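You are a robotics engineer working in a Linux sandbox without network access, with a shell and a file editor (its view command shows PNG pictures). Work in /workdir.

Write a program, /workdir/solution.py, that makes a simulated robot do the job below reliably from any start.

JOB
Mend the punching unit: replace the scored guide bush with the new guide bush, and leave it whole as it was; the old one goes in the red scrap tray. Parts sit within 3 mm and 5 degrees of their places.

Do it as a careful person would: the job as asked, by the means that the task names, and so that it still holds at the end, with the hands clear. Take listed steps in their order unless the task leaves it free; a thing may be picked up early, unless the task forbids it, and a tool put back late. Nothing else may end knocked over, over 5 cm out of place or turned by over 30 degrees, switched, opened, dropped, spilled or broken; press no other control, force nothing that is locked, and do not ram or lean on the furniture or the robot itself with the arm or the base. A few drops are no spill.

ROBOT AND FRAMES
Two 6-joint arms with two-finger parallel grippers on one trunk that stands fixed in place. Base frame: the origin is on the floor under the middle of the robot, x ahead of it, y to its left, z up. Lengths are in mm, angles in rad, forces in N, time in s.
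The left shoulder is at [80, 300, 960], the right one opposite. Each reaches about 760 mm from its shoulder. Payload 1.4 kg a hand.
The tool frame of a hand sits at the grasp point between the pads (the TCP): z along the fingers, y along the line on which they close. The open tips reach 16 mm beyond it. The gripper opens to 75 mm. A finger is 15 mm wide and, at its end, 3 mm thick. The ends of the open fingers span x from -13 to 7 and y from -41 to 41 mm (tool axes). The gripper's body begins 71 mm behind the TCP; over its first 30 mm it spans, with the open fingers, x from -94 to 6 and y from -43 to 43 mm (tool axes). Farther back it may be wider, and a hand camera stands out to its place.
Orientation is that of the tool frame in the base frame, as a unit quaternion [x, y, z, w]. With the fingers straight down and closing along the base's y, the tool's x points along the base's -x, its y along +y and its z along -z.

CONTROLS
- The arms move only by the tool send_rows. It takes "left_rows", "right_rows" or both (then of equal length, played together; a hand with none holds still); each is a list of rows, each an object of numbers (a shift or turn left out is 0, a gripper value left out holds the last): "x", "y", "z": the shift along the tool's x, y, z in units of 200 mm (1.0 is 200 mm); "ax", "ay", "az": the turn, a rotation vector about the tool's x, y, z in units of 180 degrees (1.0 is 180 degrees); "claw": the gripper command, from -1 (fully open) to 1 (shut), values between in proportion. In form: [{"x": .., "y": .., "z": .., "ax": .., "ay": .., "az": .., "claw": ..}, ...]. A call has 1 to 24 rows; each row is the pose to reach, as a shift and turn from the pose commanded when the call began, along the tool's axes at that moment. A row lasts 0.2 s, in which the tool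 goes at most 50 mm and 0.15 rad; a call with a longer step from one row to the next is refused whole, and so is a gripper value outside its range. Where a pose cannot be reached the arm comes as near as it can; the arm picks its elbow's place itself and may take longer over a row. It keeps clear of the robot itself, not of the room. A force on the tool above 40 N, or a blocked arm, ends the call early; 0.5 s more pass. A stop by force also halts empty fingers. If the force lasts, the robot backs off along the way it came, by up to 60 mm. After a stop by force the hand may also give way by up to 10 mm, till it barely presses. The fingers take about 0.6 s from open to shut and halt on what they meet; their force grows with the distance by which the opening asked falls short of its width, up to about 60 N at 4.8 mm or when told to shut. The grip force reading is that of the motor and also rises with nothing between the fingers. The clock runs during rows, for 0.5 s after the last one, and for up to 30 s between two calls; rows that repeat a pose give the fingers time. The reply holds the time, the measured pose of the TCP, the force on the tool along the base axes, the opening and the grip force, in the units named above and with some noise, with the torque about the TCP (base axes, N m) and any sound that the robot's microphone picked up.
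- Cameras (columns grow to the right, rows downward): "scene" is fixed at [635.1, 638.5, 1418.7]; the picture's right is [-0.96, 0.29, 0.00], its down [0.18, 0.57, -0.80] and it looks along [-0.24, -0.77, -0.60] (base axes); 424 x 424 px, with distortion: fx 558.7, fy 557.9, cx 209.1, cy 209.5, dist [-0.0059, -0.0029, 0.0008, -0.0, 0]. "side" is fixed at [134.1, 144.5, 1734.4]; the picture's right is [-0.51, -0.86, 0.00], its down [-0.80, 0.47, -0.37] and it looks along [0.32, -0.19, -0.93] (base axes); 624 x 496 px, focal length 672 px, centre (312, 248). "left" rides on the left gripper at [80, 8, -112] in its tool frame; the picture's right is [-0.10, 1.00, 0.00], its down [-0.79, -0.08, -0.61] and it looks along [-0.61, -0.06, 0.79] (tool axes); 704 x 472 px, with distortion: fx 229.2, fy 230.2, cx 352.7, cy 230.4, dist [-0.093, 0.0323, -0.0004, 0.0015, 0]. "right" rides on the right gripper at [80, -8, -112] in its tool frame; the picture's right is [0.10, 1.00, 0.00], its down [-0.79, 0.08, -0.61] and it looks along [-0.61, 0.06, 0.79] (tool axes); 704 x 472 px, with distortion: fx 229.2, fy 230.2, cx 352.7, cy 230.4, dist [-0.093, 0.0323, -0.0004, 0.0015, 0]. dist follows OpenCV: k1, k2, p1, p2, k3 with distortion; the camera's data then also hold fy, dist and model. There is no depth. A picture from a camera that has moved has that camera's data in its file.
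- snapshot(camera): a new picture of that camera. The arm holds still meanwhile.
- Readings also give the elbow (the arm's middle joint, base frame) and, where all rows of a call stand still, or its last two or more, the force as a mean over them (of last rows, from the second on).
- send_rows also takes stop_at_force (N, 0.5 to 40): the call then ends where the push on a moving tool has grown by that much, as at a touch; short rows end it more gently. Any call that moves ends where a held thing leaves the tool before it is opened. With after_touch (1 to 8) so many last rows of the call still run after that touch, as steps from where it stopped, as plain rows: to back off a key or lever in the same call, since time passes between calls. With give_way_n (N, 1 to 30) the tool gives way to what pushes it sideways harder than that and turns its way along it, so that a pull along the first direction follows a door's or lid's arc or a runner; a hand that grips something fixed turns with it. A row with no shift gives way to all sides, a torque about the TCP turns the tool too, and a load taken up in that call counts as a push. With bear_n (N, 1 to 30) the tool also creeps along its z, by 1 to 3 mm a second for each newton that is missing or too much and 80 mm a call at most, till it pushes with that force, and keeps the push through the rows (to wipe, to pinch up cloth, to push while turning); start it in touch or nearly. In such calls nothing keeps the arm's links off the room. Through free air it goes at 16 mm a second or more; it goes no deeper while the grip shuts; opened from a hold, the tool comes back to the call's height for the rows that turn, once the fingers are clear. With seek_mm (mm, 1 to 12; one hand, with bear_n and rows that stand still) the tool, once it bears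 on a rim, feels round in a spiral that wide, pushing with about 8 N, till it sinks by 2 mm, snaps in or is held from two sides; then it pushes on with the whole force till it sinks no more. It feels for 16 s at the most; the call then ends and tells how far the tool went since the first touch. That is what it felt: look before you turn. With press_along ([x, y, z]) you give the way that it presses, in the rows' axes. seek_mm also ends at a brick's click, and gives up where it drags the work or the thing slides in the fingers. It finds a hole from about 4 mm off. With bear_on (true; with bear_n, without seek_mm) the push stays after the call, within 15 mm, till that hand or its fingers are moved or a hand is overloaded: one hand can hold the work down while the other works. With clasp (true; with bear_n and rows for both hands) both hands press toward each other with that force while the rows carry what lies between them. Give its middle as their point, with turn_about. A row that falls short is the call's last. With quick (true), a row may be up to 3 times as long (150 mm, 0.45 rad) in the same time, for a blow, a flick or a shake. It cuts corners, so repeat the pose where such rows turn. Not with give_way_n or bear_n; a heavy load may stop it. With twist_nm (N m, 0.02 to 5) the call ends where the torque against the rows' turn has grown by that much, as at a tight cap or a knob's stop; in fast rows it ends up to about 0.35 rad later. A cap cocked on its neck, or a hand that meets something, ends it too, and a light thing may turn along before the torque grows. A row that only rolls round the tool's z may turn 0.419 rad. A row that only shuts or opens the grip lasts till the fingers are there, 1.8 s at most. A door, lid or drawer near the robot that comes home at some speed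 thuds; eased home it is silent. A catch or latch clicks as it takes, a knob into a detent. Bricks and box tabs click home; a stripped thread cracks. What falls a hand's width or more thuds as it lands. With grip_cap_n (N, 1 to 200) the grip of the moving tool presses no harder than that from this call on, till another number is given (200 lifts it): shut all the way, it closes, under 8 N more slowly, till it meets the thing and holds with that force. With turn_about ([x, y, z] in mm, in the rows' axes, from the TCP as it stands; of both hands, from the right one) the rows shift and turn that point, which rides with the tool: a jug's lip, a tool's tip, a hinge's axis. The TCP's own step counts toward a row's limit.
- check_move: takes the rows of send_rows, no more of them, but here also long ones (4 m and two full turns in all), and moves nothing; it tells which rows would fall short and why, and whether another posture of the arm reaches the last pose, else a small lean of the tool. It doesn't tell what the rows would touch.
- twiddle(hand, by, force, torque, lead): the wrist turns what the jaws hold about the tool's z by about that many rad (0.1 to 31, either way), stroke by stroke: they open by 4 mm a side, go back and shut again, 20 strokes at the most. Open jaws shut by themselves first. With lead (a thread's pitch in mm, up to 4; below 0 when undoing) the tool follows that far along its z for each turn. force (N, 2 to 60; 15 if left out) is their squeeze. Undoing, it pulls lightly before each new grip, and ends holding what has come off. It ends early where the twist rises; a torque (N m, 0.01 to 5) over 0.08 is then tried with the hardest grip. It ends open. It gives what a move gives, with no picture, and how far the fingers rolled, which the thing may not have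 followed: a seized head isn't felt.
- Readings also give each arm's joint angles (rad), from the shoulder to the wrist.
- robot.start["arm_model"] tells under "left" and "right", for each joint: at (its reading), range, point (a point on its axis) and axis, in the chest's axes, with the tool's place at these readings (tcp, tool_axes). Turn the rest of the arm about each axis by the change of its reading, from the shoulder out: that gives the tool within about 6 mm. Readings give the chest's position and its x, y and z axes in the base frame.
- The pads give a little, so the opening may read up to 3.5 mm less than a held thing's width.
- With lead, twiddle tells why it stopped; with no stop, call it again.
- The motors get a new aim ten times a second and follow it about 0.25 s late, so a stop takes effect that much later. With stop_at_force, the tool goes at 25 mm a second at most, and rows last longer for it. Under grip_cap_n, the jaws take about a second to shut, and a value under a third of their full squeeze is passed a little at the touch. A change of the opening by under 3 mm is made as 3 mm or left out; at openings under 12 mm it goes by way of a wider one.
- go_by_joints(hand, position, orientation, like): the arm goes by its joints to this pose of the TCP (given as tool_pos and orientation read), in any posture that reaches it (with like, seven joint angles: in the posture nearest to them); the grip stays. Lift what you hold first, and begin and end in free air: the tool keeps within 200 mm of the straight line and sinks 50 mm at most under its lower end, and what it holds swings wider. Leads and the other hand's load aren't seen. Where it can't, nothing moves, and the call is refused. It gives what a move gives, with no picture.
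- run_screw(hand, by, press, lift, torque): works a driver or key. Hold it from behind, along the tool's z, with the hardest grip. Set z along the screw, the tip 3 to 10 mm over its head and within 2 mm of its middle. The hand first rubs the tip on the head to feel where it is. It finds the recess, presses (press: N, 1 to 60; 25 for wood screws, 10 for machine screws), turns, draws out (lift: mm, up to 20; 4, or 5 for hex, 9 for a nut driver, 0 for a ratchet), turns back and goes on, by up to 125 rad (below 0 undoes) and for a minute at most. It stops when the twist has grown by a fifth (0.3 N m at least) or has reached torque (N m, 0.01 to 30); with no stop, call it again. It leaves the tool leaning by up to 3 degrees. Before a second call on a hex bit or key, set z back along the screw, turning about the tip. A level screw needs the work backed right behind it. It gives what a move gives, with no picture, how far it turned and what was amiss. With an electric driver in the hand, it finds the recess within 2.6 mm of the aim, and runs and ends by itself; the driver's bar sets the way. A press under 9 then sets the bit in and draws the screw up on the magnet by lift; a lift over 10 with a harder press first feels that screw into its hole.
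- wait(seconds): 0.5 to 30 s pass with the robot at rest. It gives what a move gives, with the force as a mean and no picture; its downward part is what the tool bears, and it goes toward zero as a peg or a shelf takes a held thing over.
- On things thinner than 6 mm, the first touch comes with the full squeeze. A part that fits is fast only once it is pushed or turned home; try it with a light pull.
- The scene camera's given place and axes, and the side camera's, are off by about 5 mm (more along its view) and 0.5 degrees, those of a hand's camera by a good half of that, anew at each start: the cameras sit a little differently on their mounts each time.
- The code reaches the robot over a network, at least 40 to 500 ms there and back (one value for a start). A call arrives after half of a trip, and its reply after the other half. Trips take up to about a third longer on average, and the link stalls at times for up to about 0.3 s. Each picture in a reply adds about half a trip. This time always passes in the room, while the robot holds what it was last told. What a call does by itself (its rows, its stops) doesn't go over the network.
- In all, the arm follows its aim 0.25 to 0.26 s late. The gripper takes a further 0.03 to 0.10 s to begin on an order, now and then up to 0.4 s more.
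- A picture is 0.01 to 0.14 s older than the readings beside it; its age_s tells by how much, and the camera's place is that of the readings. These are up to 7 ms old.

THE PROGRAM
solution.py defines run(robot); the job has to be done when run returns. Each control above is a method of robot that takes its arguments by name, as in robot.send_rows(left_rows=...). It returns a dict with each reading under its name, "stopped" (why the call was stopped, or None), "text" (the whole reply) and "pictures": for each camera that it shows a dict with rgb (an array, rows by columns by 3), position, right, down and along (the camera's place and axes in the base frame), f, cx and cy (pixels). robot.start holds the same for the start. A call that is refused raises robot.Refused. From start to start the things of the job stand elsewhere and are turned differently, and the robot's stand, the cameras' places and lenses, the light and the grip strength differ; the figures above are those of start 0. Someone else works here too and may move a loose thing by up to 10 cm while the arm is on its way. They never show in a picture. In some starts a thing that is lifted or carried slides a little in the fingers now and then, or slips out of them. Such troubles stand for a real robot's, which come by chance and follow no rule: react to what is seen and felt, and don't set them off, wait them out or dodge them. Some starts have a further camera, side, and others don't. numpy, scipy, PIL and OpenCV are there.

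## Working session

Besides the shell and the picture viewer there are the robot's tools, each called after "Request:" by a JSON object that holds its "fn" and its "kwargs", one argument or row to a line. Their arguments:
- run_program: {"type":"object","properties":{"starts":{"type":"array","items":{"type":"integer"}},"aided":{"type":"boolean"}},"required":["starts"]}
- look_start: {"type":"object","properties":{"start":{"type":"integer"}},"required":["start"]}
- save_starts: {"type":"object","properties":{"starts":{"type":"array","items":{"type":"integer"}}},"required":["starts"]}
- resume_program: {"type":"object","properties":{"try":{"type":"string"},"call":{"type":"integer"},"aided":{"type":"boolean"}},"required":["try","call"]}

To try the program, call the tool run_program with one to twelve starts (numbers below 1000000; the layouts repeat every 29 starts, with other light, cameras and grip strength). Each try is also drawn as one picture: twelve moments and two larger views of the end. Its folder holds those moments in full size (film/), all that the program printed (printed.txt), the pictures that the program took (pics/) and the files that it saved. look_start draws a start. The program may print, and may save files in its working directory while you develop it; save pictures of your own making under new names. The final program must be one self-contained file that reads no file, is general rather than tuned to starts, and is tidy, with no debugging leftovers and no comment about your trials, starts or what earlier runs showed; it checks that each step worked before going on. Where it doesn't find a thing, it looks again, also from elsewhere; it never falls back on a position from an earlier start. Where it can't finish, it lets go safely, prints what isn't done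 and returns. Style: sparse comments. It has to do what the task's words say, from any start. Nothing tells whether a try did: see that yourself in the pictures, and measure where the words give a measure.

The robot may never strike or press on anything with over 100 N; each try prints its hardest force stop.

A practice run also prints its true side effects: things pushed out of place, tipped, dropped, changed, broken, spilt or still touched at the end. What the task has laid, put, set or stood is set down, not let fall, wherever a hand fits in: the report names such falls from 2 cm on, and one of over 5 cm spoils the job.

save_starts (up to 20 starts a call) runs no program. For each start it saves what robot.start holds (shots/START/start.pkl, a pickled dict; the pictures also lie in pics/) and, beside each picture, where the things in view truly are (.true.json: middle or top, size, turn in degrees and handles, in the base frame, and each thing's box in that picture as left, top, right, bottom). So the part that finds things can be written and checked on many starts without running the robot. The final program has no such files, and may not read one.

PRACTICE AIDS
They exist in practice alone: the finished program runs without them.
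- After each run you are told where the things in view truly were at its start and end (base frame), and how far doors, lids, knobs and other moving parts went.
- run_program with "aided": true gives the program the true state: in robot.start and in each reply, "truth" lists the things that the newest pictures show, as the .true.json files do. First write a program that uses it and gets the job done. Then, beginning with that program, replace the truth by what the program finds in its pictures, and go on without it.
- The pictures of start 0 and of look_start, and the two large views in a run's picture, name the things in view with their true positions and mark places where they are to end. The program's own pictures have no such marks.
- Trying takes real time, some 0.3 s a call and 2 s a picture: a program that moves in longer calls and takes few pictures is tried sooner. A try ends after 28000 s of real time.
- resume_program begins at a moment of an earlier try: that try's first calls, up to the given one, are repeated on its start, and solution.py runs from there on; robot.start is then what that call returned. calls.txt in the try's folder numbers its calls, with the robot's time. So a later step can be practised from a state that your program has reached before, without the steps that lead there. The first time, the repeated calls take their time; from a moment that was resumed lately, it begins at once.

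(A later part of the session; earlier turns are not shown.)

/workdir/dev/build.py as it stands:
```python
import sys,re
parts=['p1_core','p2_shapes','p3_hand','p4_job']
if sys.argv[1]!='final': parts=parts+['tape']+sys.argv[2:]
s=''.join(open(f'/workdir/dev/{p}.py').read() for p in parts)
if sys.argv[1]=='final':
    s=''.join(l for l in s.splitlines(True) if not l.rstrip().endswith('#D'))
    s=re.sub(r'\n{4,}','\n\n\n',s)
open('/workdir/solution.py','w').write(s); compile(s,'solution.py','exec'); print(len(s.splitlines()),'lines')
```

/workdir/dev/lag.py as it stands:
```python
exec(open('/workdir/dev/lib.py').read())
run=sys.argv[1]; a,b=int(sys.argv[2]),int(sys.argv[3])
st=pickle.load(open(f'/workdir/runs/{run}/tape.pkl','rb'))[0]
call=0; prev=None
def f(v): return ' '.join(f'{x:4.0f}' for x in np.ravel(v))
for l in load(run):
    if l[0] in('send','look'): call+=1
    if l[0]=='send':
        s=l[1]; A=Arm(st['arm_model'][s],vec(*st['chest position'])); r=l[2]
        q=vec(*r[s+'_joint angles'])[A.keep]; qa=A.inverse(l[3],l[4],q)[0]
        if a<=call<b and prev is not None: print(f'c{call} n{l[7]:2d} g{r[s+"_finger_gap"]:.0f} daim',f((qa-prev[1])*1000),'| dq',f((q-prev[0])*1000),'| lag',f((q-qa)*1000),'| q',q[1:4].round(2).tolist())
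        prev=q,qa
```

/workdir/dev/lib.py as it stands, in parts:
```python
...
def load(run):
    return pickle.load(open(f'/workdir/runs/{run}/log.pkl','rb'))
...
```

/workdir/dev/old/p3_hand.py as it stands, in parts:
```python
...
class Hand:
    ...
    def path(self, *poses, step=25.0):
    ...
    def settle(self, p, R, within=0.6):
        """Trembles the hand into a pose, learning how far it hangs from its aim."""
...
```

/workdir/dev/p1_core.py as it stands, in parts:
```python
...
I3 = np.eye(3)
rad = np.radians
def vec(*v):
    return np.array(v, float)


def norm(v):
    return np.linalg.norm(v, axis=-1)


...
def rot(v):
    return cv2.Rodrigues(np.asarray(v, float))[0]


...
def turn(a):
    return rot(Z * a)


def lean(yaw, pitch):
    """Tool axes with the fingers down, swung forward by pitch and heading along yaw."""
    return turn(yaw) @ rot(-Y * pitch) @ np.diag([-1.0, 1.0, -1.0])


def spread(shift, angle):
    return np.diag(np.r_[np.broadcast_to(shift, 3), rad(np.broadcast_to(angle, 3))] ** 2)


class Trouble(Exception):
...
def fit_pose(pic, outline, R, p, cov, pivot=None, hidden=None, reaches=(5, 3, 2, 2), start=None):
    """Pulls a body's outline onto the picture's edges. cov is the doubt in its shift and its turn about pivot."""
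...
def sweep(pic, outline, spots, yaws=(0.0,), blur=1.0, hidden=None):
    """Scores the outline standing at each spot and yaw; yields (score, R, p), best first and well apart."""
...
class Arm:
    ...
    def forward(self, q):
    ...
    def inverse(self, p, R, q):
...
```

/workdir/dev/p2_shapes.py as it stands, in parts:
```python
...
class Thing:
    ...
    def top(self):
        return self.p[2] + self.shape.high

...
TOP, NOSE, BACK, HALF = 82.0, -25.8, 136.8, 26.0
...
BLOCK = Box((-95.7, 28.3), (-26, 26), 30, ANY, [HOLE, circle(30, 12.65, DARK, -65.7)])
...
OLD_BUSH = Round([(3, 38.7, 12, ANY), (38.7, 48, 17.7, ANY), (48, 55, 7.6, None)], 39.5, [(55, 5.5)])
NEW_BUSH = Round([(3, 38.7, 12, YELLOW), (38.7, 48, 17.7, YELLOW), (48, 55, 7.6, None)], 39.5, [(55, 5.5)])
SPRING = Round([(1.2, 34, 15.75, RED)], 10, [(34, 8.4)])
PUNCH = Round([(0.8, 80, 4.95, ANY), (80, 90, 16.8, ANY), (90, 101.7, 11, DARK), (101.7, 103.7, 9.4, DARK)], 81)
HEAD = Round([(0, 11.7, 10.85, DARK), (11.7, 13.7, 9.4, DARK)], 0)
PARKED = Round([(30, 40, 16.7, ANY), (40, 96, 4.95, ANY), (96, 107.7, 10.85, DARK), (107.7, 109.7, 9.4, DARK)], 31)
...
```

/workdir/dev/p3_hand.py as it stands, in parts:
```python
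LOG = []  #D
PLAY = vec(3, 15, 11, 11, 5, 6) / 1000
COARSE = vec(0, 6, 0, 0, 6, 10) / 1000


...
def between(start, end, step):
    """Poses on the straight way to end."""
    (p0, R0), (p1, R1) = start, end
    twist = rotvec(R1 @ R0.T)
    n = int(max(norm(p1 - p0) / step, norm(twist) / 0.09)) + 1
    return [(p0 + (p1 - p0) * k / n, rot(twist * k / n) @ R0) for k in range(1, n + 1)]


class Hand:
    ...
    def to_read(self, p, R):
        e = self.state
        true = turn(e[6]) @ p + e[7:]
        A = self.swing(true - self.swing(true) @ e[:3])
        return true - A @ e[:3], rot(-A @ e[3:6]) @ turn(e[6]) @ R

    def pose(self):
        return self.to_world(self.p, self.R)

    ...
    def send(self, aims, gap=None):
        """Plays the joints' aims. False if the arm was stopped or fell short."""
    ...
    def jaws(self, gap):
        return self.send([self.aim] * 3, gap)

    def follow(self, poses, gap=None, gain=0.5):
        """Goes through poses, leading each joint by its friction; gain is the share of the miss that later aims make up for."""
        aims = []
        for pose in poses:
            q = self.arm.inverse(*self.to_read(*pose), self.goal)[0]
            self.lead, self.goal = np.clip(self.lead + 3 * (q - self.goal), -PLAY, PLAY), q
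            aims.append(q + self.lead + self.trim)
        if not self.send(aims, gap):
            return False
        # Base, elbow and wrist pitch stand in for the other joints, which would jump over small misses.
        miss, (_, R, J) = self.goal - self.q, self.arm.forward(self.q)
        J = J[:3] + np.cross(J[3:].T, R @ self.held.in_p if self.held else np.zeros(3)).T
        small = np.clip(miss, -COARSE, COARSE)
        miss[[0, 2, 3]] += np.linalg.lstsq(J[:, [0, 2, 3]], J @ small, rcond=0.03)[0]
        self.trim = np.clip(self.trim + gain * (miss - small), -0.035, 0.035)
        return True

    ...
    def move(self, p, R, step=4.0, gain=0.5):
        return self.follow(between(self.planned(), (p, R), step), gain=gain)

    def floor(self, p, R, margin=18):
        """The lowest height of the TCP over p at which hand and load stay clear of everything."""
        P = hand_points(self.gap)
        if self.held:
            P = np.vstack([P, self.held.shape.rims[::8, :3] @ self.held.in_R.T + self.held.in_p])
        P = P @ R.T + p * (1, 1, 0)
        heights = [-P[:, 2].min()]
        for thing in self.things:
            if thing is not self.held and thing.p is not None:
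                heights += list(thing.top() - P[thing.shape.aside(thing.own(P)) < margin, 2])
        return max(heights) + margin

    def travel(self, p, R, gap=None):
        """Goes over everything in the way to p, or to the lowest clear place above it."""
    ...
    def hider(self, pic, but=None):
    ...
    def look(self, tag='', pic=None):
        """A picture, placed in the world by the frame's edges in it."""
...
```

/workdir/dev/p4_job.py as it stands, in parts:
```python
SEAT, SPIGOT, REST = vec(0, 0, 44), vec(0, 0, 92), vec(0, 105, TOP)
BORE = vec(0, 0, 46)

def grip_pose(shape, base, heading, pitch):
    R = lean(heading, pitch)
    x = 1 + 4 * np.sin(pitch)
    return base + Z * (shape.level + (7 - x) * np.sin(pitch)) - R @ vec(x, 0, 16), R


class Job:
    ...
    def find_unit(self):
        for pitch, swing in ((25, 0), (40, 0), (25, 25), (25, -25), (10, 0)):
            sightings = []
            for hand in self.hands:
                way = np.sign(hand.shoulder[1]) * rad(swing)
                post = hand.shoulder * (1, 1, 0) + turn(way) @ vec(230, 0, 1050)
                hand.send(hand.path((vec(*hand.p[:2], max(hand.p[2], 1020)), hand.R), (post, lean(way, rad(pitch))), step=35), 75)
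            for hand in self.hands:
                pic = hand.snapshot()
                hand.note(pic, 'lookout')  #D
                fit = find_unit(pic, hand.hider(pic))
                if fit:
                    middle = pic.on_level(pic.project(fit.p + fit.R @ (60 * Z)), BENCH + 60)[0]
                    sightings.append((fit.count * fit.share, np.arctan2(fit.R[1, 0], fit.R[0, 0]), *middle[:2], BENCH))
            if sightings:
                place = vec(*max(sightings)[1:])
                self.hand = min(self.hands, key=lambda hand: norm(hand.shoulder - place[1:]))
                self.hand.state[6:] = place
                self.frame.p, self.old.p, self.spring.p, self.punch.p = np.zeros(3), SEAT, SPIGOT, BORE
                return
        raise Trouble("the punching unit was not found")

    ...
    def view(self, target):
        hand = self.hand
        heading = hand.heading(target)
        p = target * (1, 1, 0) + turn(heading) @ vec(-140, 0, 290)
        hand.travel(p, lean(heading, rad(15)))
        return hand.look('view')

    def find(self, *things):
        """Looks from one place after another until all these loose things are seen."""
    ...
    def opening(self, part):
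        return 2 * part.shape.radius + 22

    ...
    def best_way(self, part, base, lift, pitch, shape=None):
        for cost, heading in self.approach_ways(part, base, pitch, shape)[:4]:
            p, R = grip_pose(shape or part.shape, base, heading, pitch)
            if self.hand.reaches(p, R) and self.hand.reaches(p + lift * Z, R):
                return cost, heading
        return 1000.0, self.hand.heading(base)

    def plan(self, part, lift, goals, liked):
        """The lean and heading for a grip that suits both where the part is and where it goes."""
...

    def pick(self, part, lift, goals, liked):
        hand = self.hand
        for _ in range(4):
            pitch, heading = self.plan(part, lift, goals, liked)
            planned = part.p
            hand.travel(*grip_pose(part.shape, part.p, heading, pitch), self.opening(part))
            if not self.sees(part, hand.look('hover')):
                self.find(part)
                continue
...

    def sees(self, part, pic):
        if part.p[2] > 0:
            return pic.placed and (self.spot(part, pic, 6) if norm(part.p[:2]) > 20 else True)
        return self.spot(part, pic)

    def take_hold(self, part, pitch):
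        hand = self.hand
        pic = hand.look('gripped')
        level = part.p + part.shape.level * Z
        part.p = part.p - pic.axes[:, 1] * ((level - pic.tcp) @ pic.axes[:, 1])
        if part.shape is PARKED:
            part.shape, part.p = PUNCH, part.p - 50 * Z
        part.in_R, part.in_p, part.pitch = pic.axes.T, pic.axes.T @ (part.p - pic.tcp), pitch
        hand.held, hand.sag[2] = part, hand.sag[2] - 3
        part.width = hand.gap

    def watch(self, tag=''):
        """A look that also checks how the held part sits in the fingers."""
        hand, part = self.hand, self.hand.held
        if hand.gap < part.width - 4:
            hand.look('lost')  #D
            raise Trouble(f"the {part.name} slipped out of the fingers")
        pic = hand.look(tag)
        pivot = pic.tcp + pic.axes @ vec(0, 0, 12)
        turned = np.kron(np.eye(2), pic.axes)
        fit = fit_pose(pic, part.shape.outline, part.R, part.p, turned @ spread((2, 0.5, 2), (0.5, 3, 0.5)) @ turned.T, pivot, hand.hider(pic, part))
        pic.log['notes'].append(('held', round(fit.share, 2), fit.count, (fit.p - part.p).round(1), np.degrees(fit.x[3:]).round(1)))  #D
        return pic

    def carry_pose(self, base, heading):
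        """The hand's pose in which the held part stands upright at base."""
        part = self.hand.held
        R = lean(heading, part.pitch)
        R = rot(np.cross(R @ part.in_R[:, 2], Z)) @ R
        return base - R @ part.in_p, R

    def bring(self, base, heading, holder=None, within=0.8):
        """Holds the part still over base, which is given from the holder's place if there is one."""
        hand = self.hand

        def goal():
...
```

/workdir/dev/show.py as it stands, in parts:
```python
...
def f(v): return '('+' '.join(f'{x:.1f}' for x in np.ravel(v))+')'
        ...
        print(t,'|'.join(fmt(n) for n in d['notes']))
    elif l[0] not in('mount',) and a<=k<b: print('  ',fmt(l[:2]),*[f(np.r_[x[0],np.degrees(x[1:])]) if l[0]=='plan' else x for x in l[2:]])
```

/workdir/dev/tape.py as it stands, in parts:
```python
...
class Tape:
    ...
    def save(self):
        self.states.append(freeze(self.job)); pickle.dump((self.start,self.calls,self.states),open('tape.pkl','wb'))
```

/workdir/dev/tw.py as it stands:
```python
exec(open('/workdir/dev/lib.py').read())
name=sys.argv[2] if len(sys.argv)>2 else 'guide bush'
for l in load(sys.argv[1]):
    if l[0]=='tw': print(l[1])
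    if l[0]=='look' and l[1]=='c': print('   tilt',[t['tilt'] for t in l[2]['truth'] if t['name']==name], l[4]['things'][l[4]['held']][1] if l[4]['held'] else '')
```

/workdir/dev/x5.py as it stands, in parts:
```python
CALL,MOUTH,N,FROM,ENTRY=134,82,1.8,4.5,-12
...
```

```bash
cd /workdir && python3 dev/tw.py $(ls runs | tail -1)
```

```text
(-1.5 0.7 -2.6) (-1.3 2.5 -3.0) (0.7 -4.7 -3.3) (0.8 2.3 -6.1) (0.8 -2.4 -7.3) (0.7 2.5 -7.8) (0.2 -2.5 -7.8) (0.3 2.7 -7.8) (0.4 -2.5 -8.0) (0.4 2.6 -8.1) (-0.1 -2.8 -8.4) (0.5 2.8 -8.4) (-0.1 -3.0 -8.7) (0.4 3.0 -8.4) (0.4 -3.6 -9.2) (0.2 2.9 -9.5) (0.0 -3.0 -10.0) (0.2 3.2 -9.8) (-0.0 -3.8 -11.1) (0.2 2.8 -11.7) (-0.1 -3.6 -12.1) F 3.5 2.8
   tilt [1] [ 0.4  0.4 71.3]
(-4.3 0.2 -2.2) (-3.8 4.0 -2.5) (-1.5 -5.0 -2.6) (-0.2 3.5 -2.9) (0.3 -1.3 -2.6) (0.7 3.3 -2.8) (1.0 -1.6 -3.0) (1.0 3.4 -3.1) (0.7 -2.2 -3.3) (1.1 3.4 -3.0) (0.7 -6.3 -3.1) (0.1 2.4 -2.9) (-0.9 -3.2 -6.7) (-0.6 2.5 -11.2) (-1.8 -3.5 -24.9) F 3.3 1.4
   tilt [2] [-0.2 -0.6 52.6]
(-3.0 -0.4 -1.9) (-1.7 4.7 -2.6) (-0.5 -3.5 -2.8) (-0.0 1.0 -2.2) (1.2 -4.3 -3.0) (1.9 4.6 -2.8) (2.3 -2.9 -3.0) (2.3 1.4 -3.2) (1.9 -3.3 -3.3) (1.8 2.1 -3.0) (1.7 -3.3 -3.1) (1.7 2.0 -3.2) (1.7 -3.2 -3.2) (1.1 2.2 -3.3) (0.7 -3.7 -3.4) (-1.8 4.3 -3.8) (-2.1 -2.6 -4.5) (-1.5 3.9 -5.9) (-2.1 -2.4 -8.0) (-1.6 3.3 -14.6) F 1.3 3.5
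   tilt [2] [-0.8 -0.2 62.9]
(-1.5 0.1 -2.4) (-1.5 3.7 -2.7) (-1.4 -0.9 -2.5) (-0.9 4.4 -2.3) (0.2 -5.2 -2.7) (2.2 3.5 -2.6) (2.2 -2.6 -3.1) (2.7 3.4 -2.4) (2.5 -2.0 -2.4) (2.6 3.5 -2.9) (1.9 -3.0 -3.0) (1.7 3.4 -3.0) (1.8 -3.0 -2.7) (1.7 4.1 -2.7) (1.1 -2.1 -2.9) (-0.5 4.6 -3.1) (-1.1 -3.7 -3.2) (-1.2 3.1 -5.0) (-1.5 -3.2 -8.6) (-0.7 3.3 -16.1) F 3.5 1.8
   tilt [3] [-0.6  0.3 63.2]
(-3.2 0.1 -2.0) (-1.7 6.0 -2.1) (-2.1 -3.1 -2.7) (-1.6 2.0 -2.9) (-1.1 -3.6 -3.0) (0.1 5.1 -3.1) (-0.2 -2.2 -3.2) (1.2 2.0 -3.6) (1.0 -2.9 -3.7) (1.2 3.1 -4.0) (0.6 -3.2 -3.8) (-1.2 4.2 -3.9) (-1.9 -2.0 -5.9) (-1.1 3.9 -8.8) (-1.6 -2.4 -15.3) F 1.5 3.1
   tilt [3] [-0.5 -0.3 64.9]
(-1.1 -0.7 -2.6) (-1.0 3.6 -4.0) (-0.4 -1.8 -6.3) (-0.6 3.7 -10.9) (-1.5 -1.5 -24.0) F 1.3 2.5
   tilt [2] [-0.2 -0.  57. ]
(-0.7 2.8 -1.3) (-0.7 4.8 -1.5) (-0.8 0.1 -1.2) (-0.5 5.2 -1.2) (-1.2 -5.6 -3.0) (-1.1 2.1 -3.8) (-0.7 -3.4 -6.4) (-0.9 2.3 -9.5) (-1.1 -3.1 -20.1) F 2.8 0.9
   tilt [3] [-0.2 -0.5 61.4]
(-1.9 -1.2 -1.9) (-2.3 1.8 -2.4) (-2.4 -3.1 -2.5) (-1.2 4.5 -2.6) (0.6 -2.8 -3.5) (0.6 2.2 -3.3) (0.7 -2.9 -3.1) (0.9 2.0 -3.4) (0.5 -3.2 -3.6) (0.3 2.4 -3.7) (0.2 -3.5 -3.5) (0.2 2.1 -3.9) (-0.0 -3.4 -3.9) (0.3 2.2 -3.5) (-0.9 -3.2 -3.7) (-2.9 1.8 -4.3) (-2.9 -2.5 -6.0) (-2.1 3.2 -11.7) (-2.4 -2.2 -24.0) F 1.2 3.5
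   tilt [3] [-1.  -0.3 59.1]
(-2.8 -0.4 -2.2) (-1.7 3.6 -2.0) (0.2 -4.7 -2.4) (1.0 3.1 -2.4) (1.8 -4.4 -3.2) (2.1 1.2 -2.8) (2.2 -3.6 -2.9) (2.3 1.4 -3.2) (2.2 -3.0 -2.8) (2.2 1.6 -3.0) (1.7 -3.7 -3.2) (2.0 1.9 -2.8) (1.8 -3.8 -2.9) (1.8 2.3 -2.8) (0.8 -4.3 -3.3) (1.1 2.4 -2.7) (0.7 -3.0 -3.2) (1.1 2.5 -3.1) (0.6 -2.9 -2.9) (0.3 2.5 -2.9) (0.7 -3.1 -3.1) (1.5 2.3 -2.6) (1.6 -4.0 -3.2) (2.6 1.9 -2.7) (2.4 -3.4 -2.9) (2.6 2.2 -3.0) (2.3 -2.8 -2.9) (2.0 2.0 -3.0) (2.1 -2.7 -2.9) (1.7 2.4 -2.8) (1.6 -2.7 -3.0) (1.4 2.4 -3.0) (0.6 -3.7 -3.2) (-0.6 2.9 -3.3) (-1.1 -3.2 -5.2) (-0.3 3.0 -6.5) (-0.9 -3.2 -11.3) (-0.8 3.1 -21.8) F 3.5 1.1
   tilt [2] [-0.3  0.5 56.8]
(-2.8 0.1 -0.9) (-2.5 2.5 -0.8) (-2.6 -2.2 -0.9) (-2.4 3.5 -0.7) (-2.3 -3.9 -1.0) (-2.0 1.7 -1.2) (-1.0 -4.1 -1.0) (-0.6 1.5 -1.3) (-0.9 -3.7 -1.4) (-0.4 1.8 -0.9) (-1.1 -3.3 -1.4) (-1.2 1.9 -1.2) (-1.5 -4.0 -1.6) (-1.4 2.4 -1.2) (-2.2 -3.5 -1.5) (-3.5 3.2 -1.5) (-4.1 -3.1 -2.8) (-3.6 2.9 -4.3) (-3.9 -3.1 -6.1) (-3.2 2.8 -8.9) (-3.9 -3.1 -18.4) F 3.5 1.2
   tilt [2] [-2.7 -1.3 59.1]
```

```bash
cd /workdir
cp dev/p4_job.py dev/old/p4_job_ctx4.py && cp dev/p3_hand.py dev/old/p3_hand_ctx4.py && python3 - <<'EOF'
s=open('/workdir/dev/p3_hand.py').read()
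s=s.replace('''PLAY = vec(3, 15, 11, 11, 5, 6) / 1000
COARSE = vec(0, 6, 0, 0, 6, 10) / 1000
''','''# For each joint: the lag from friction, the least step it makes (rad), and its stiffness (N mm / rad).
PLAY = vec(3, 15, 11, 11, 5, 6) / 1000
COARSE = vec(0, 6, 0, 0, 6, 10) / 1000
STIFF = vec(80, 80, 80, 10, 10, 10) * 1000
''')
s=s.replace('''        miss, (_, R, J) = self.goal - self.q, self.arm.forward(self.q)
        J = J[:3] + np.cross(J[3:].T, R @ self.held.in_p if self.held else np.zeros(3)).T
        small = np.clip(miss, -COARSE, COARSE)
''','''        miss, J = self.goal - self.q, self.lever(self.q)
        small = np.clip(miss, -COARSE, COARSE)
''')
s=s.replace('''    def follow(self, poses''','''    def lever(self, q):
        """How the joints move the held part's foot, or else the TCP."""
        _, R, J = self.arm.forward(q)
        return J[:3] + np.cross(J[3:].T, R @ self.held.in_p if self.held else np.zeros(3)).T

    def follow(self, poses''')
s=s.replace('''    def floor(self, p, R''','''    def settle(self, p, R, within):
        for _ in range(5):
            if not self.move(p, R) or norm(self.pose()[0] - p) < within:
                return

    def bear(self, p, R, force, rows=4):
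        """Aims beyond a pose by so much that the soft joints push with this force there."""
        self.goal = self.arm.inverse(*self.to_read(p, R), self.goal)[0]
        way = np.linalg.solve(self.arm.forward(self.goal)[2], np.r_[Z * np.sign(force[2]), 0, 0, 0])
        self.lead = np.clip(10 * way, -PLAY, PLAY) * (0, 1, 1, 0, 0, 0)
        aim = self.goal + self.lead + self.trim + self.lever(self.goal).T @ turn(self.state[6]) @ force / STIFF
        return self.send([self.aim + (aim - self.aim) * k / rows for k in range(1, rows + 1)])

    def relax(self):
        self.bear(*self.pose(), np.zeros(3), 2)

    def foot(self):
        p, R = self.pose()
        return p + R @ self.held.in_p

    def floor(self, p, R''')
open('/workdir/dev/p3_hand.py','w').write(s)

s=open('/workdir/dev/p4_job.py').read()
head=s[:s.index('    def pick(self')]
head=head.replace('''                hand.send(hand.path((vec(*hand.p[:2], max(hand.p[2], 1020)), hand.R), (post, lean(way, rad(pitch))), step=35), 75)
''','''                up = vec(*hand.p[:2], max(hand.p[2], 1020)), hand.R
                hand.follow(between((hand.p, hand.R), up, 30) + between(up, (post, lean(way, rad(pitch))), 30), 75)
''')
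rest='''    def sees(self, part, pic):
        if part.p[2] > 0:
            return pic.placed and (self.spot(part, pic, 6) if norm(part.p[:2]) > 20 else True)
        return self.spot(part, pic)

    def close_in(self, part, heading, pitch):
        """Brings the open fingers down round the part, by sight. False if it is no longer there."""
        hand = self.hand
        for height in (12, 12, 0, 0, 0):
            p, R = grip_pose(part.shape, part.p, heading, pitch)
            if height and norm((hand.pose()[0] - p)[:2]) < 2.5 and hand.pose()[0][2] < p[2] + 16:
                continue
            hand.settle(p + height * Z, R, 2.5 if height else 1.3)
            pic = hand.look('align')
            if not self.sees(part, pic):
                return False
            miss = (grip_pose(part.shape, part.p, heading, pitch)[0] - pic.tcp) @ turn(heading)
            if norm(miss / (2, 2.5, 1.7)) < 1:
                break
        return norm(miss / (3.5, 4, 3)) < 1

    def pick(self, part, lift, goals, liked):
        hand = self.hand
        for _ in range(5):
            pitch, heading = self.plan(part, lift, goals, liked)
            planned = part.p
            hand.travel(*grip_pose(part.shape, part.p, heading, pitch), self.opening(part))
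            if not self.sees(part, hand.look('hover')):
                self.find(part)
            elif norm(part.p - planned) < 10 and self.close_in(part, heading, pitch):
                hand.jaws(0)
                if abs(hand.gap + 1 - 2 * part.shape.radius) < 2.5:
                    self.take_hold(part, pitch)
                    return heading
                hand.jaws(self.opening(part))
        raise Trouble(f"the {part.name} could not be gripped")

    def take_hold(self, part, pitch):
        hand = self.hand
        hand.relax()
        pic = hand.look('gripped')
        level = part.p + part.shape.level * Z
        part.p = part.p - pic.axes[:, 1] * ((level - pic.tcp) @ pic.axes[:, 1])
        if part.shape is PARKED:
            part.shape, part.p = PUNCH, part.p - 50 * Z
        part.in_R, part.in_p = pic.axes.T, pic.axes.T @ (part.p - pic.tcp)
        part.pitch, part.width, hand.held = pitch, hand.gap, part

    def watch(self, tag='', refit=True):
        """A look that also finds how the held part sits in the fingers."""
        hand, part = self.hand, self.hand.held
        if hand.gap < part.width - 4:
            hand.look('lost')  #D
            raise Trouble(f"the {part.name} slipped out of the fingers")
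        pic = hand.look(tag)
        if refit:
            fit = fit_pose(pic, part.shape.outline, part.R, part.p, spread((2, 2, 0.1), (0.5, 0.5, 0.01)), None, hand.hider(pic, part))
            pic.log['notes'].append(('held', round(fit.share, 2), fit.count, (fit.p - part.p).round(1), np.degrees(fit.x[3:]).round(1)))  #D
            if fit.share > 0.6:
                part.p, part.in_p = fit.p, pic.axes.T @ (fit.p - pic.tcp)
        return pic

    def carry_pose(self, base, heading):
        """The hand's pose in which the held part stands upright at base."""
        part = self.hand.held
        R = lean(heading, part.pitch)
        R = rot(np.cross(R @ part.in_R[:, 2], Z)) @ R
        return base - R @ part.in_p, R

    def carry(self, base, heading, gain=0.5):
        self.hand.move(*self.carry_pose(base, heading), gain=gain)

    def lift(self, height, heading):
        """Draws the held part straight up until its foot is at this height."""
        hand = self.hand
        base = hand.foot()
        for z in np.linspace(base[2], height, int((height - base[2]) / 30) + 2)[1:]:
            self.carry(vec(*base[:2], z), heading)
        self.watch('lift')

    def bring(self, base, heading, holder=None):
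        """Carries the part to 12 mm above base, which is given from the holder's place if there is one."""
        hand = self.hand
        for _ in range(3):
            goal = base + (holder.p if holder else 0)
            hand.travel(*self.carry_pose(goal, heading))
            pic = self.watch('over')
            if holder and not self.spot(holder, pic):
                self.find(holder)
                continue
            goal = base + (holder.p if holder else 0)
            hand.settle(*self.carry_pose(goal + 12 * Z, heading), 2.5)
            return goal
        raise Trouble(f"the {holder.name} was lost from sight")

    def set_down(self, base, heading):
        hand = self.hand
        self.carry(base + 4 * Z, heading)
        for _ in range(6):
            z = hand.foot()[2]
            hand.bear(*self.carry_pose(vec(*base[:2], z), heading), -2.2 * Z, 3)
            if hand.foot()[2] > z - 0.8 and z < base[2] + 3:
                break
        self.watch('down', False)
        self.release(vec(*hand.held.p[:2], base[2]))

    def release(self, base):
        hand, part = self.hand, self.hand.held
        hand.relax()
        hand.jaws(self.opening(part))
        hand.held, part.R, part.p = None, I3, base

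    def rub(self, mouth, heading, depth):
        """Slides the part lightly to and fro on the rim, along the jaws' line where the grip is stiff, until it is in by depth."""
        hand, axes = self.hand, turn(heading)
        self.carry(mouth + 6 * Z, heading)
        self.watch('aim')
        for height in (4, 2, 0):
            self.carry(mouth + height * Z, heading, 0.5 if height else 0)
        hand.bear(*self.carry_pose(mouth, heading), -1.8 * Z, 2)
        strokes, outward = {1: 1.5, -1: 1.5}, 0.0
        for k in range(44):
            out, _, z = (hand.foot() - mouth) @ axes
            LOG.append(('rub', k, (hand.foot() - mouth) @ axes))  #D
            if z < -depth:
                return True
            if abs(out) > 7 or hand.gap < hand.held.width - 4:
                break
            way, sunk = (-1) ** k, max(0, -z - 4.5)
            lane = 0 if sunk else -(1.2 + k / 12) * np.sin(0.4 * k)
            outward = 0.7 * outward if sunk else np.clip(outward + 0.1 * (lane - out), -1.2, 1.2)
            force = axes @ vec(outward + 0.12 * lane, way * strokes[way], -1.8 - 0.8 * sunk)
            hand.bear(*self.carry_pose(mouth + z * Z, heading), force)
            swing = way * (hand.foot() - mouth) @ axes[:, 1]
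            strokes[way] = np.clip(strokes[way] + np.clip(0.16 * (4 - swing), -1, 0.5), 0.5, 3.5)
        return False

    def wring(self, heading, height, angle, force, most):
        """Twists the part to and fro in the seat under a growing pull or push until its foot is at this height."""
        hand, way = self.hand, np.sign(force)
        force = abs(force)
        for k in range(50):
            z = hand.foot()[2]
            LOG.append(('wring', k, hand.foot(), force))  #D
            if way * (z - height) > 0:
                return True
            hand.bear(*self.carry_pose(z * Z, heading + rad(angle) * (-1) ** k), way * force * Z, 6)
            force = np.clip(force + np.clip(0.6 * (2.5 - way * (hand.foot()[2] - z)), -4, 1.5), 3, most)
            if k % 4 == 3:
                self.watch('wring', False)
        return False

    def fit(self, mouth, base, heading, depth):
        hand = self.hand
        for _ in range(4):
            self.bring(mouth, heading)
            if self.rub(mouth, heading, depth) and self.wring(heading, base[2] + 1.5, 8, -4, 18):
                hand.bear(*self.carry_pose(base, heading), -14 * Z)
                self.watch('home', False)
                self.release(base)
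                return
            hand.relax()
            self.lift(mouth[2] + 14, heading)
        raise Trouble(f"the {hand.held.name} would not go in")

    def head_lift(self, pic):
        """How far the punch's head stands above the held collar."""
        punch = self.punch
        spots = punch.p + np.arange(88, 112, 0.5)[:, None] * punch.R[:, 2]
        best = next(sweep(pic, HEAD.outline, spots, blur=0.8), None)
        pic.log['notes'].append(('head', round(best[0], 2), round((best[2] - punch.p) @ punch.R[:, 2] - 90, 1)))  #D
        return (best[2] - punch.p) @ punch.R[:, 2] - 90 if best else np.inf

    def thread(self, mouth, heading, holder=None):
        """Dips the hanging punch at one spot after another until its tip enters the hole."""
        hand, punch = self.hand, self.punch
        for k in range(12):
            spot = mouth + turn(2.4 * k) @ X * 0.6 * np.sqrt(k)
            self.carry(spot + 8 * Z, heading, 0.25)
            self.carry(spot + 6 * Z, heading)
            pic = self.watch('aim', bool(holder))
            if holder and self.spot(holder, pic, 4):
                spot, mouth = spot + holder.p - mouth * (1, 1, 0), holder.p + mouth * Z
            for height in (4, 2, 0, -2, -7):
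                self.carry(spot + height * Z, heading, 0.5 if height > 0 else 0)
            if self.tip_depth(mouth) > 1.8:
                self.carry(vec(*punch.p[:2], mouth[2] - 15), heading, 0)
                if self.tip_depth(mouth) > 6:
                    return True
            self.carry(spot + 12 * Z, heading, 0.25)
        return False

    def tip_depth(self, mouth):
        lift = self.head_lift(self.watch('dip', False))
        return mouth[2] - self.punch.p[2] - lift

    def lower_collar(self, base, heading):
        hand = self.hand
        for z in np.linspace(hand.foot()[2], base[2] + 8, 4)[1:]:
            self.carry(vec(*base[:2], z), heading, 0.3)
        self.watch('lower', False)
        self.set_down(base, heading)

    def park_punch(self):
        punch, block = self.punch, self.block
        heading = self.pick(punch, 105, [(PUNCH, block.p - 50 * Z, 105)], 20)
        self.lift(self.spring.top() + 14, heading)
        for _ in range(4):
            heading = self.best_way(punch, block.p - 50 * Z, 105, punch.pitch)[1]
            if self.thread(self.bring(BLOCK.high * Z, heading, block), heading, block):
                self.lower_collar(block.p - 50 * Z, heading)
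                punch.shape, punch.p = PARKED, block.p
                return
        raise Trouble("the punch would not go into the tool block")

    def park_spring(self):
        spring = self.spring
        self.lift(SPIGOT[2] + 20, self.pick(spring, 30, [(SPRING, REST, 40)], 20))
        heading = self.best_way(spring, REST, 40, spring.pitch)[1]
        self.set_down(self.bring(REST, heading), heading)

    def scrap_old(self):
        hand, old, tray = self.hand, self.old, self.tray
        inward = tray.R.T @ turn(hand.heading(tray.p)) @ -X
        spot = tray.R @ np.clip(60 * inward, (-22, -10, 0), (22, 10, 0)) + 4 * Z
        heading = self.pick(old, 60, [(OLD_BUSH, tray.p + spot, 50)], 16)
        if not self.wring(heading, TOP + 2, 16, 6, 14):
            raise Trouble("the scored bush would not come out")
        hand.relax()
        self.lift(TOP + 18, heading)
        heading = self.best_way(old, tray.p + spot, 50, old.pitch)[1]
        self.set_down(self.bring(spot, heading, tray), heading)

    def fit_new(self):
        new = self.new
        self.lift(25, self.pick(new, 60, [(NEW_BUSH, SEAT, 60)], 18))
        self.fit(TOP * Z, SEAT, self.best_way(new, SEAT, 60, new.pitch)[1], 7)

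    def refit_spring(self):
        spring = self.spring
        self.lift(TOP + 20, self.pick(spring, 40, [(SPRING, SPIGOT, 30)], 20))
        self.fit(MOUTH, SPIGOT, self.best_way(spring, SPIGOT, 30, spring.pitch)[1], 4.5)

    def refit_punch(self):
        hand, punch = self.hand, self.punch
        self.lift(BLOCK.high + 18, self.pick(punch, 105, [(PUNCH, BORE, 105)], 20))
        heading = self.best_way(punch, BORE, 105, punch.pitch)[1]
        for _ in range(4):
            self.bring(self.spring.top() * Z, heading)
            self.watch('aim')
            hand.settle(*self.carry_pose((self.spring.top() + 5) * Z, heading), 1.5)
            self.carry(MOUTH + 14 * Z, heading)
            if self.thread(MOUTH, heading):
                self.lower_collar(BORE, heading)
                punch.p = BORE
                return
            self.lift(self.spring.top() + 14, heading)
        raise Trouble("the punch would not go into the bush")

    def work(self):
        self.find_unit()
        self.find(self.new, self.block, self.tray)
        self.park_punch()
        self.park_spring()
        self.scrap_old()
        self.fit_new()
        self.refit_spring()
        self.refit_punch()
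        self.view(np.zeros(3))


def run(robot):
    robot = Tape(robot)  #D
    try:
        Job(robot).work()
    except Trouble as trouble:
        print("Not done:", trouble)
    finally:  #D
        pickle.dump(LOG, open('log.pkl', 'wb')); robot.save()  #D
'''
head=head.replace("BORE = vec(0, 0, 46)","BORE, MOUTH = vec(0, 0, 46), vec(0, 0, 99)")
open('/workdir/dev/p4_job.py','w').write(head+rest)
EOF
python3 - <<'EOF'
s=open('/workdir/dev/show.py').read()
s=s.replace("    elif l[0] not in('mount',)","    elif l[0] in('rub','wring'):\n        if a<=k<b: print(f(l[2])+(f'F{l[3]:.0f}' if l[0]=='wring' else ''),end=' ')\n    elif l[0] not in('mount',)")
open('/workdir/dev/show.py','w').write(s)
EOF
python3 dev/build.py dev
```

```text
1154 lines
```

Request:
{"fn": "run_program", "kwargs": {
  "starts": [0],
  "aided": true
}}

```text
start 0: the program ran to its end; ended at 138 s after 117 calls; force stops 0; side effects: none; picture: runs/022_start0/film.png
truly, at the start (base frame, mm): guide bush middle [415.0, -159.0, 767.0], turned -17.0 degrees; stripper spring middle [483.0, -122.0, 849.0], turned -90.0 degrees; spring collar middle [483.0, -122.0, 871.0], turned -90.0 degrees; headed punch middle [483.0, -122.0, 838.0], turned -90.0 degrees; scored guide bush middle [483.0, -122.0, 811.0], turned -90.0 degrees; red scrap tray top [473.0, 100.0, 744.0], turned -90.0 degrees; blue plug gauge middle [425.0, 297.0, 773.0], turned -90.0 degrees; green plug gauge middle [449.0, 253.0, 773.0], turned -90.0 degrees; white plug gauge middle [473.0, 297.0, 773.0], turned -90.0 degrees; tool block middle [463.0, -215.0, 755.0], turned -90.0 degrees; red plug gauge middle [497.0, 253.0, 773.0], turned -90.0 degrees; gauge block middle [473.0, 275.0, 751.0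], turned -90.0 degrees; yellow plug gauge middle [521.0, 297.0, 773.0], turned -90.0 degrees; punching unit frame middle [483.0, -66.0, 781.0], turned -90.0 degrees; stamped bracket middle [417.0, 470.0, 751.0], turned -90.0 degrees; scrap tray middle [473.0, 100.0, 754.0], turned -90.0 degrees
truly, at the end (base frame, mm): guide bush middle [415.0, -159.0, 767.0], turned -17.0 degrees; stripper spring middle [490.0, -72.0, 837.0], turned -11.0 degrees; spring collar middle [495.0, -216.0, 775.0], turned -100.0 degrees; headed punch middle [494.0, -216.0, 798.0], turned -101.0 degrees; scored guide bush middle [483.0, -122.0, 811.0], turned -90.0 degrees; red scrap tray top [473.0, 100.0, 744.0], turned -90.0 degrees; punching unit frame middle [483.0, -67.0, 781.0], turned -90.0 degrees; tool block middle [463.0, -215.0, 755.0], turned -90.0 degrees; scrap tray middle [473.0, 100.0, 754.0], turned -90.0 degrees; leaflet middle [678.0, -166.0, 873.0], turned -92.0 degrees; blue plug gauge middle [425.0, 297.0, 773.0], turned -90.0 degrees; green plug gauge middle [449.0, 253.0, 773.0], turned -90.0 degrees; red plug gauge middle [497.0, 253.0, 773.0], turned -90.0 degrees; white plug gauge middle [473.0, 297.0, 773.0], turned -90.0 degrees; gauge block middle [473.0, 275.0, 751.0], turned -90.0 degrees; yellow plug gauge middle [521.0, 297.0, 773.0], turned -90.0 degrees
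Not done: the arm was stopped on its way
```

```bash
cd /workdir; python3 dev/show.py $(ls runs | tail -1) | cut -c1-420
```

```text
0 c3 lookout 0.00/0 tcp(289.6 299.8 1051.2) g74.9 
1 c4 lookout 0.00/0 tcp(290.9 -300.2 1050.5) g74.9 
2 c6 view 0.93/224 tcp(-138.5 -61.4 287.8) g74.9 seek 0.86 0.72 124 (-66.9 -35.9 -0.0)|seek 0.78 0.88 199 (14.3 -91.8 -0.1)|seek 0.75 0.62 106 (-5.1 224.3 0.0)
   plan punch (0.8 18.0 21.9)
3 c8 hover 0.97/250 tcp(-8.5 3.9 143.9) g56.1 
4 c11 align 0.98/257 tcp(-4.3 3.1 156.7) g56.1 
5 c13 align 0.95/250 tcp(-3.0 -0.4 156.2) g56.1 
6 c19 align 0.98/253 tcp(-2.7 -1.5 142.3) g56.1 
7 c25 align 0.98/254 tcp(-3.2 -1.7 143.6) g56.1 
8 c28 gripped 0.97/254 tcp(-2.9 -1.8 151.3) g32.3 
9 c33 lift 0.90/239 tcp(-3.3 -3.9 245.3) g32.3 part(-1.4 -2.2 140.0) tilt(0.6 -0.2) err(0.6 -2.0 -7.0) T1 held 0.5 124 (2.8 1.7 0.0) (0.4 -0.4 -0.0)
10 c35 over 0.96/245 tcp(12.0 -89.4 150.8) g32.3 part(14.2 -89.7 45.5) tilt(0.6 0.5) err(1.1 0.5 -6.5) T1 held 0.51 130 (-0.4 0.3 -0.0) (0.3 -0.2 -0.0)|seek 0.79 0.73 153 (13.9 -91.6 -0.1)
11 c43 aim 0.96/245 tcp(12.8 -93.1 145.4) g32.3 part(16.3 -92.9 40.2) tilt(-0.1 0.2) err(1.2 -0.1 -5.8) T0 held 0.48 121 (1.0 0.6 -0.0) (0.4 -0.7 0.0)|seek 0.78 0.67 139 (13.7 -91.6 -0.1)
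12 c49 dip 0.98/252 tcp(11.0 -93.2 132.2) g32.3 part(14.5 -93.0 26.9) tilt(-0.1 0.3) err(0.4 -0.1 -6.1) T0 head 0.73 5.0
13 c53 aim 0.97/249 tcp(9.7 -92.9 142.6) g32.3 part(13.1 -92.8 37.3) tilt(-0.1 0.3) err(0.0 0.1 -5.7) T0 held 0.45 112 (-0.1 0.4 0.0) (0.3 -0.0 0.0)|seek 0.8 0.66 142 (14.2 -91.7 -0.2)
14 c59 dip 0.99/253 tcp(10.6 -90.6 131.7) g32.3 part(14.8 -89.8 26.5) tilt(-0.5 -0.0) err(0.1 0.6 -5.5) T0 head 0.7 5.0
15 c63 aim 0.98/251 tcp(10.6 -90.8 143.1) g32.3 part(14.7 -89.9 37.9) tilt(-0.4 -0.2) err(0.0 0.4 -5.1) T0 held 0.46 114 (0.3 0.4 0.0) (0.3 -0.1 0.0)|seek 0.79 0.74 154 (14.1 -92.0 -0.1)
16 c69 dip 0.98/250 tcp(10.9 -93.4 128.5) g32.3 part(14.5 -92.7 23.2) tilt(-0.2 -0.1) err(0.3 -0.3 -5.8) T0 head 0.71 5.0
17 c73 aim 0.98/250 tcp(11.7 -93.9 140.9) g32.3 part(15.3 -92.9 35.6) tilt(-0.2 -0.2) err(1.0 0.3 -5.4) T0 held 0.44 110 (0.4 0.4 -0.0) (0.3 -0.2 -0.0)|seek 0.8 0.61 129 (14.2 -91.5 -0.1)
18 c79 dip 0.98/250 tcp(11.0 -92.3 128.5) g32.3 part(14.4 -91.4 23.3) tilt(-0.0 -0.2) err(0.3 -0.1 -5.7) T0 head 0.71 5.0
19 c83 aim 0.97/248 tcp(8.5 -91.1 139.9) g32.3 part(11.6 -90.5 34.6) tilt(0.1 -0.0) err(-0.2 -0.0 -5.4) T0 held 0.54 135 (3.0 1.3 0.0) (0.5 -0.3 -0.0)|seek 0.75 0.73 156 (14.0 -92.1 -0.1)
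20 c89 dip 0.99/253 tcp(11.3 -92.6 127.6) g32.3 part(15.2 -91.5 22.3) tilt(-0.3 -0.2) err(0.7 0.6 -5.7) T0 head 0.71 5.0
21 c91 dip 0.99/254 tcp(12.4 -93.7 120.4) g32.3 part(15.9 -93.0 15.2) tilt(-0.1 -0.1) err(0.7 0.4 -5.8) T0 head 0.67 4.5
22 c95 lower 0.98/240 tcp(12.2 -94.0 66.5) g32.3 part(16.8 -93.4 -38.8) tilt(-0.7 0.0) err(0.7 0.1 -5.8) T1 
23 c101 down 0.98/228 tcp(9.8 -93.8 49.8) g32.3 part(13.3 -93.4 -55.4) tilt(-0.1 0.1) err(1.1 0.3 -5.4) T0 
   plan spring (0.8 18.0 23.0)
24 c106 hover 0.97/256 tcp(-0.7 -2.8 163.4) g52.5 
25 c108 align 0.98/249 tcp(-3.4 -0.9 132.4) g52.5 
26 c110 align 0.99/244 tcp(-3.4 -0.5 119.1) g52.5 
27 c113 gripped 0.99/249 tcp(-3.2 -0.4 117.9) g30.4 
28 c115 lift 0.98/256 tcp(-4.2 -0.7 134.9) g30.4 part(-1.6 0.3 109.0) tilt(0.6 0.2) err(-0.4 -1.1 -0.0) T1 held 0.9 103 (-0.7 -0.1 0.0) (0.1 -0.6 0.0)
   STOP 117 stopped in row 4 (right hand): the held thing left the tool; the commanded pose is now the measured one []
```

```bash
cd /workdir && python3 dev/show.py 022_start0 3 9 s | cut -c1-150; python3 dev/show.py 022_start0 27 30 s | cut -c1-190; python3 dev/lag.py 022_start0 9 30; cat runs/022_start0/printed.txt; python3 - <<'EOF'
import pickle
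L=pickle.load(open('/workdir/runs/022_start0/log.pkl','rb'))
print([l for l in L if l[0]=='send'][-1][2]['text'][:900])
EOF
```

```text
3 c8 hover 0.97/250 tcp(-8.5 3.9 143.9) g56.1 
      c9 n4 t31 tcp(-5.1 1.3 156.8) lag(-1.2 2.9 4.5) F(-7.2 -3.5 -1.3) Mz-0.07 g56.1  
      c10 n1 t32 tcp(-2.9 0.8 157.0) lag(-0.3 3.6 4.9) F(4.0 2.5 0.8) Mz-0.03 g56.1  
4 c11 align 0.98/257 tcp(-4.3 3.1 156.7) g56.1 
      c12 n1 t33 tcp(-2.9 -0.6 156.1) lag(-0.5 3.1 2.9) F(1.1 0.6 0.5) Mz-0.08 g56.1  
5 c13 align 0.95/250 tcp(-3.0 -0.4 156.2) g56.1 
      c14 n3 t34 tcp(-3.4 -1.4 143.3) lag(0.0 3.1 8.8) F(-2.3 -0.5 0.8) Mz-0.02 g56.1  
      c15 n1 t35 tcp(-3.4 -1.6 141.7) lag(-0.4 2.7 6.6) F(-2.1 -0.5 0.8) Mz0.0 g56.1  
      c16 n1 t36 tcp(-3.4 -1.7 141.8) lag(-0.8 2.3 5.4) F(-2.7 -0.1 -1.1) Mz-0.04 g56.1  
      c17 n1 t37 tcp(-3.4 -1.7 141.5) lag(-1.2 2.0 3.7) F(-3.9 -0.4 -0.3) Mz0.01 g56.1  
      c18 n1 t38 tcp(-2.4 -1.7 141.8) lag(-0.6 1.7 2.6) F(-0.5 0.3 0.8) Mz-0.06 g56.1  
6 c19 align 0.98/253 tcp(-2.7 -1.5 142.3) g56.1 
      c20 n1 t39 tcp(-2.4 -1.4 142.4) lag(-0.4 1.4 1.6) F(-1.2 -1.1 0.2) Mz-0.02 g56.1  
      c21 n1 t40 tcp(-2.3 -1.5 142.4) lag(-0.2 1.1 0.6) F(-1.7 0.1 -0.7) Mz-0.02 g56.1  
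      c22 n1 t40 tcp(-2.8 -1.5 142.2) lag(-0.5 0.9 -0.6) F(-4.7 -2.6 -1.4) Mz-0.01 g56.1  
      c23 n1 t41 tcp(-3.1 -1.2 142.5) lag(-0.9 0.9 -1.4) F(-4.9 -1.9 -1.8) Mz0.01 g56.1  
      c24 n1 t42 tcp(-2.9 -1.5 143.7) lag(-0.8 0.6 -1.0) F(-2.9 -1.6 -0.3) Mz0.0 g56.1  
7 c25 align 0.98/254 tcp(-3.2 -1.7 143.6) g56.1 
      c26 n3 t44 tcp(-2.4 -1.3 145.8) lag(-0.1 0.9 1.0) F(-1.5 0.4 0.6) Mz0.01 g32.3  
      c27 n2 t45 tcp(-2.7 -1.7 151.0) lag(-1.7 -0.7 -4.2) F(-5.5 -2.6 -2.9) Mz-0.04 g32.3  
8 c28 gripped 0.97/254 tcp(-2.9 -1.8 151.3) g32.3 
      c29 n8 t47 tcp(-4.2 -2.7 174.9) lag(-2.5 -0.0 -18.3) F(0.1 1.0 -4.1) Mz0.02 g32.3  
      c30 n6 t49 tcp(-4.6 -2.6 202.3) lag(-2.3 0.1 -13.5) F(-1.2 -0.9 -4.1) Mz0.02 g32.3  
      c31 n6 t51 tcp(-4.6 -2.8 222.9) lag(-2.5 -0.4 -2.0) F(-8.6 -3.4 -5.0) Mz0.0 g32.3  
      c32 n6 t53 tcp(-4.1 -1.9 246.3) lag(-2.4 0.2 -1.4) F(-5.9 -3.2 -4.8) Mz0.03 g32.3  
27 c113 gripped 0.99/249 tcp(-3.2 -0.4 117.9) g30.4 
      c114 n6 t135 tcp(-4.4 -0.7 134.6) lag(-3.8 -1.5 -14.2) F(-0.6 0.2 -2.9) Mz0.03 g30.4  
28 c115 lift 0.98/256 tcp(-4.2 -0.7 134.9) g30.4 part(-1.6 0.3 109.0) tilt(0.6 0.2) err(-0.4 -1.1 -0.0) T1 held 0.9 103 (-0.7 -0.1 0.0) (0.1 -0.6 0.0)
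      c116 n1 t136 tcp(-4.5 -1.8 140.7) lag(-3.5 -1.4 -13.8) F(0.4 0.1 -3.5) Mz0.03 g30.4  
      c117 n7 t138 tcp(-1.9 62.6 144.8) lag(1.0 -44.2 20.5) F(-0.5 0.0 -0.5) Mz-0.02 g0.0 stopped in row 4 (right hand): the held thing left the tool; the commanded pose is now the measured 
c9 n 4 g56 daim  -19   17  -82   99   -3  -10 | dq   -7   24  -94   96   -2   -2 | lag    7  -10   -1    3    4   12 | q [0.62, 1.32, 0.89]
c10 n 1 g56 daim   -3   -0    1   -4   -0   -0 | dq   -3    0    0   -7    0    0 | lag    8  -10   -3    1    4   12 | q [0.62, 1.32, 0.88]
c12 n 1 g56 daim   -8   -5    3   -1   -1   -1 | dq   -7    2    0    2    0   -5 | lag    9   -3   -6    4    5    8 | q [0.62, 1.32, 0.88]
c14 n 3 g56 daim   -0   11   56  -64    2    0 | dq   -2    0   50  -56    2   -2 | lag    7  -14  -11   12    5    5 | q [0.62, 1.37, 0.83]
c15 n 1 g56 daim    0    0   -2    1    0   -0 | dq    0    3    0    0    0    0 | lag    7  -11   -9   11    5    5 | q [0.63, 1.37, 0.83]
c16 n 1 g56 daim    0    0   -5    5    0   -0 | dq    0    0    0    0    0    0 | lag    7  -11   -4    7    5    5 | q [0.63, 1.37, 0.83]
c17 n 1 g56 daim    0    0   -5    4    0   -0 | dq    0    2    0    0    0    0 | lag    6   -9    1    3    5    5 | q [0.63, 1.37, 0.83]
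c18 n 1 g56 daim    0    0   -6    5    0   -0 | dq   -2    2   -3    0   -2    0 | lag    4   -7    4   -2    3    5 | q [0.63, 1.36, 0.83]
c20 n 1 g56 daim    0   -1   -3    4   -2   -0 | dq    2    0   -2    0    2    0 | lag    6   -6    5   -6    7    6 | q [0.63, 1.36, 0.83]
c21 n 1 g56 daim    1    0   -4    5    0    0 | dq   -2    0    0    0    0    0 | lag    4   -6    9  -11    7    6 | q [0.63, 1.36, 0.83]
c22 n 1 g56 daim    1   -0   -4    5    0   -0 | dq    0    0    0    2   -4    0 | lag    3   -6   13  -15    3    6 | q [0.63, 1.36, 0.83]
c23 n 1 g56 daim    0   -0   -4    5    0    0 | dq    2    0    0    3    2    0 | lag    4   -6   18  -16    5    6 | q [0.63, 1.36, 0.83]
c24 n 1 g56 daim    0    0   -3    3    0    0 | dq   -2    0   -5    4    0    0 | lag    2   -6   16  -16    5    6 | q [0.63, 1.36, 0.84]
c26 n 3 g32 daim   -0   -0    0   -0   -0    0 | dq    0    0   -9    7   -2   -1 | lag    2   -6    7   -9    3    5 | q [0.63, 1.35, 0.84]
c27 n 2 g32 daim    2  -10  -24   24    2    4 | dq    0    0  -23   28    0   -2 | lag    1    4    8   -4    1   -1 | q [0.63, 1.33, 0.87]
c29 n 8 g32 daim   -1  -23 -114  131    6   -2 | dq   -2   -7  -83  101    0    0 | lag   -0   19   40  -34   -4    1 | q [0.62, 1.24, 0.97]
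Not done: the arm was stopped on its way
clock: 138.3
left_tool_pos: [288.4, 299.9, 1049.4]
left_orientation: [-0.003, 0.976, 0.001, 0.22]
left_ft_force: [-0.1, 0.4, 0.3]
left_moment: [0.01, 0.0, -0.03]
left_finger_gap: 74.9
left_finger_force: 0.1
left_joint angles: [0.002, -0.367, 0.0, 1.859, 1.204, 1.573, 0.007]
left_elbow: [-15.1, 300.0, 1206.0]
right_tool_pos: [480.9, -55.8, 887.9]
right_orientation: [-0.272, 0.948, 0.044, 0.162]
right_ft_force: [-0.5, 0.0, -0.5]
right_moment: [0.01, 0.02, -0.02]
right_finger_gap: 0.0
right_finger_force: 45.7
right_joint angles: [0.527, 0.738, 0.0, 1.176, 0.89, 1.564, -0.033]
right_elbow: [230.9, -201.0, 1155.0]
right joints allow a turn about the tool's z of: [2.094, -2.094]
chest position: [0.0, 0.0, 960.0]
chest axes: [[1.0, 0.0, 0.0], [0.0, 1.0, 0.0], [0.0, 0.0, 1.0]]
stopped in row 4 (right hand): the held thing left the tool; the commanded pose is now the measured one
```

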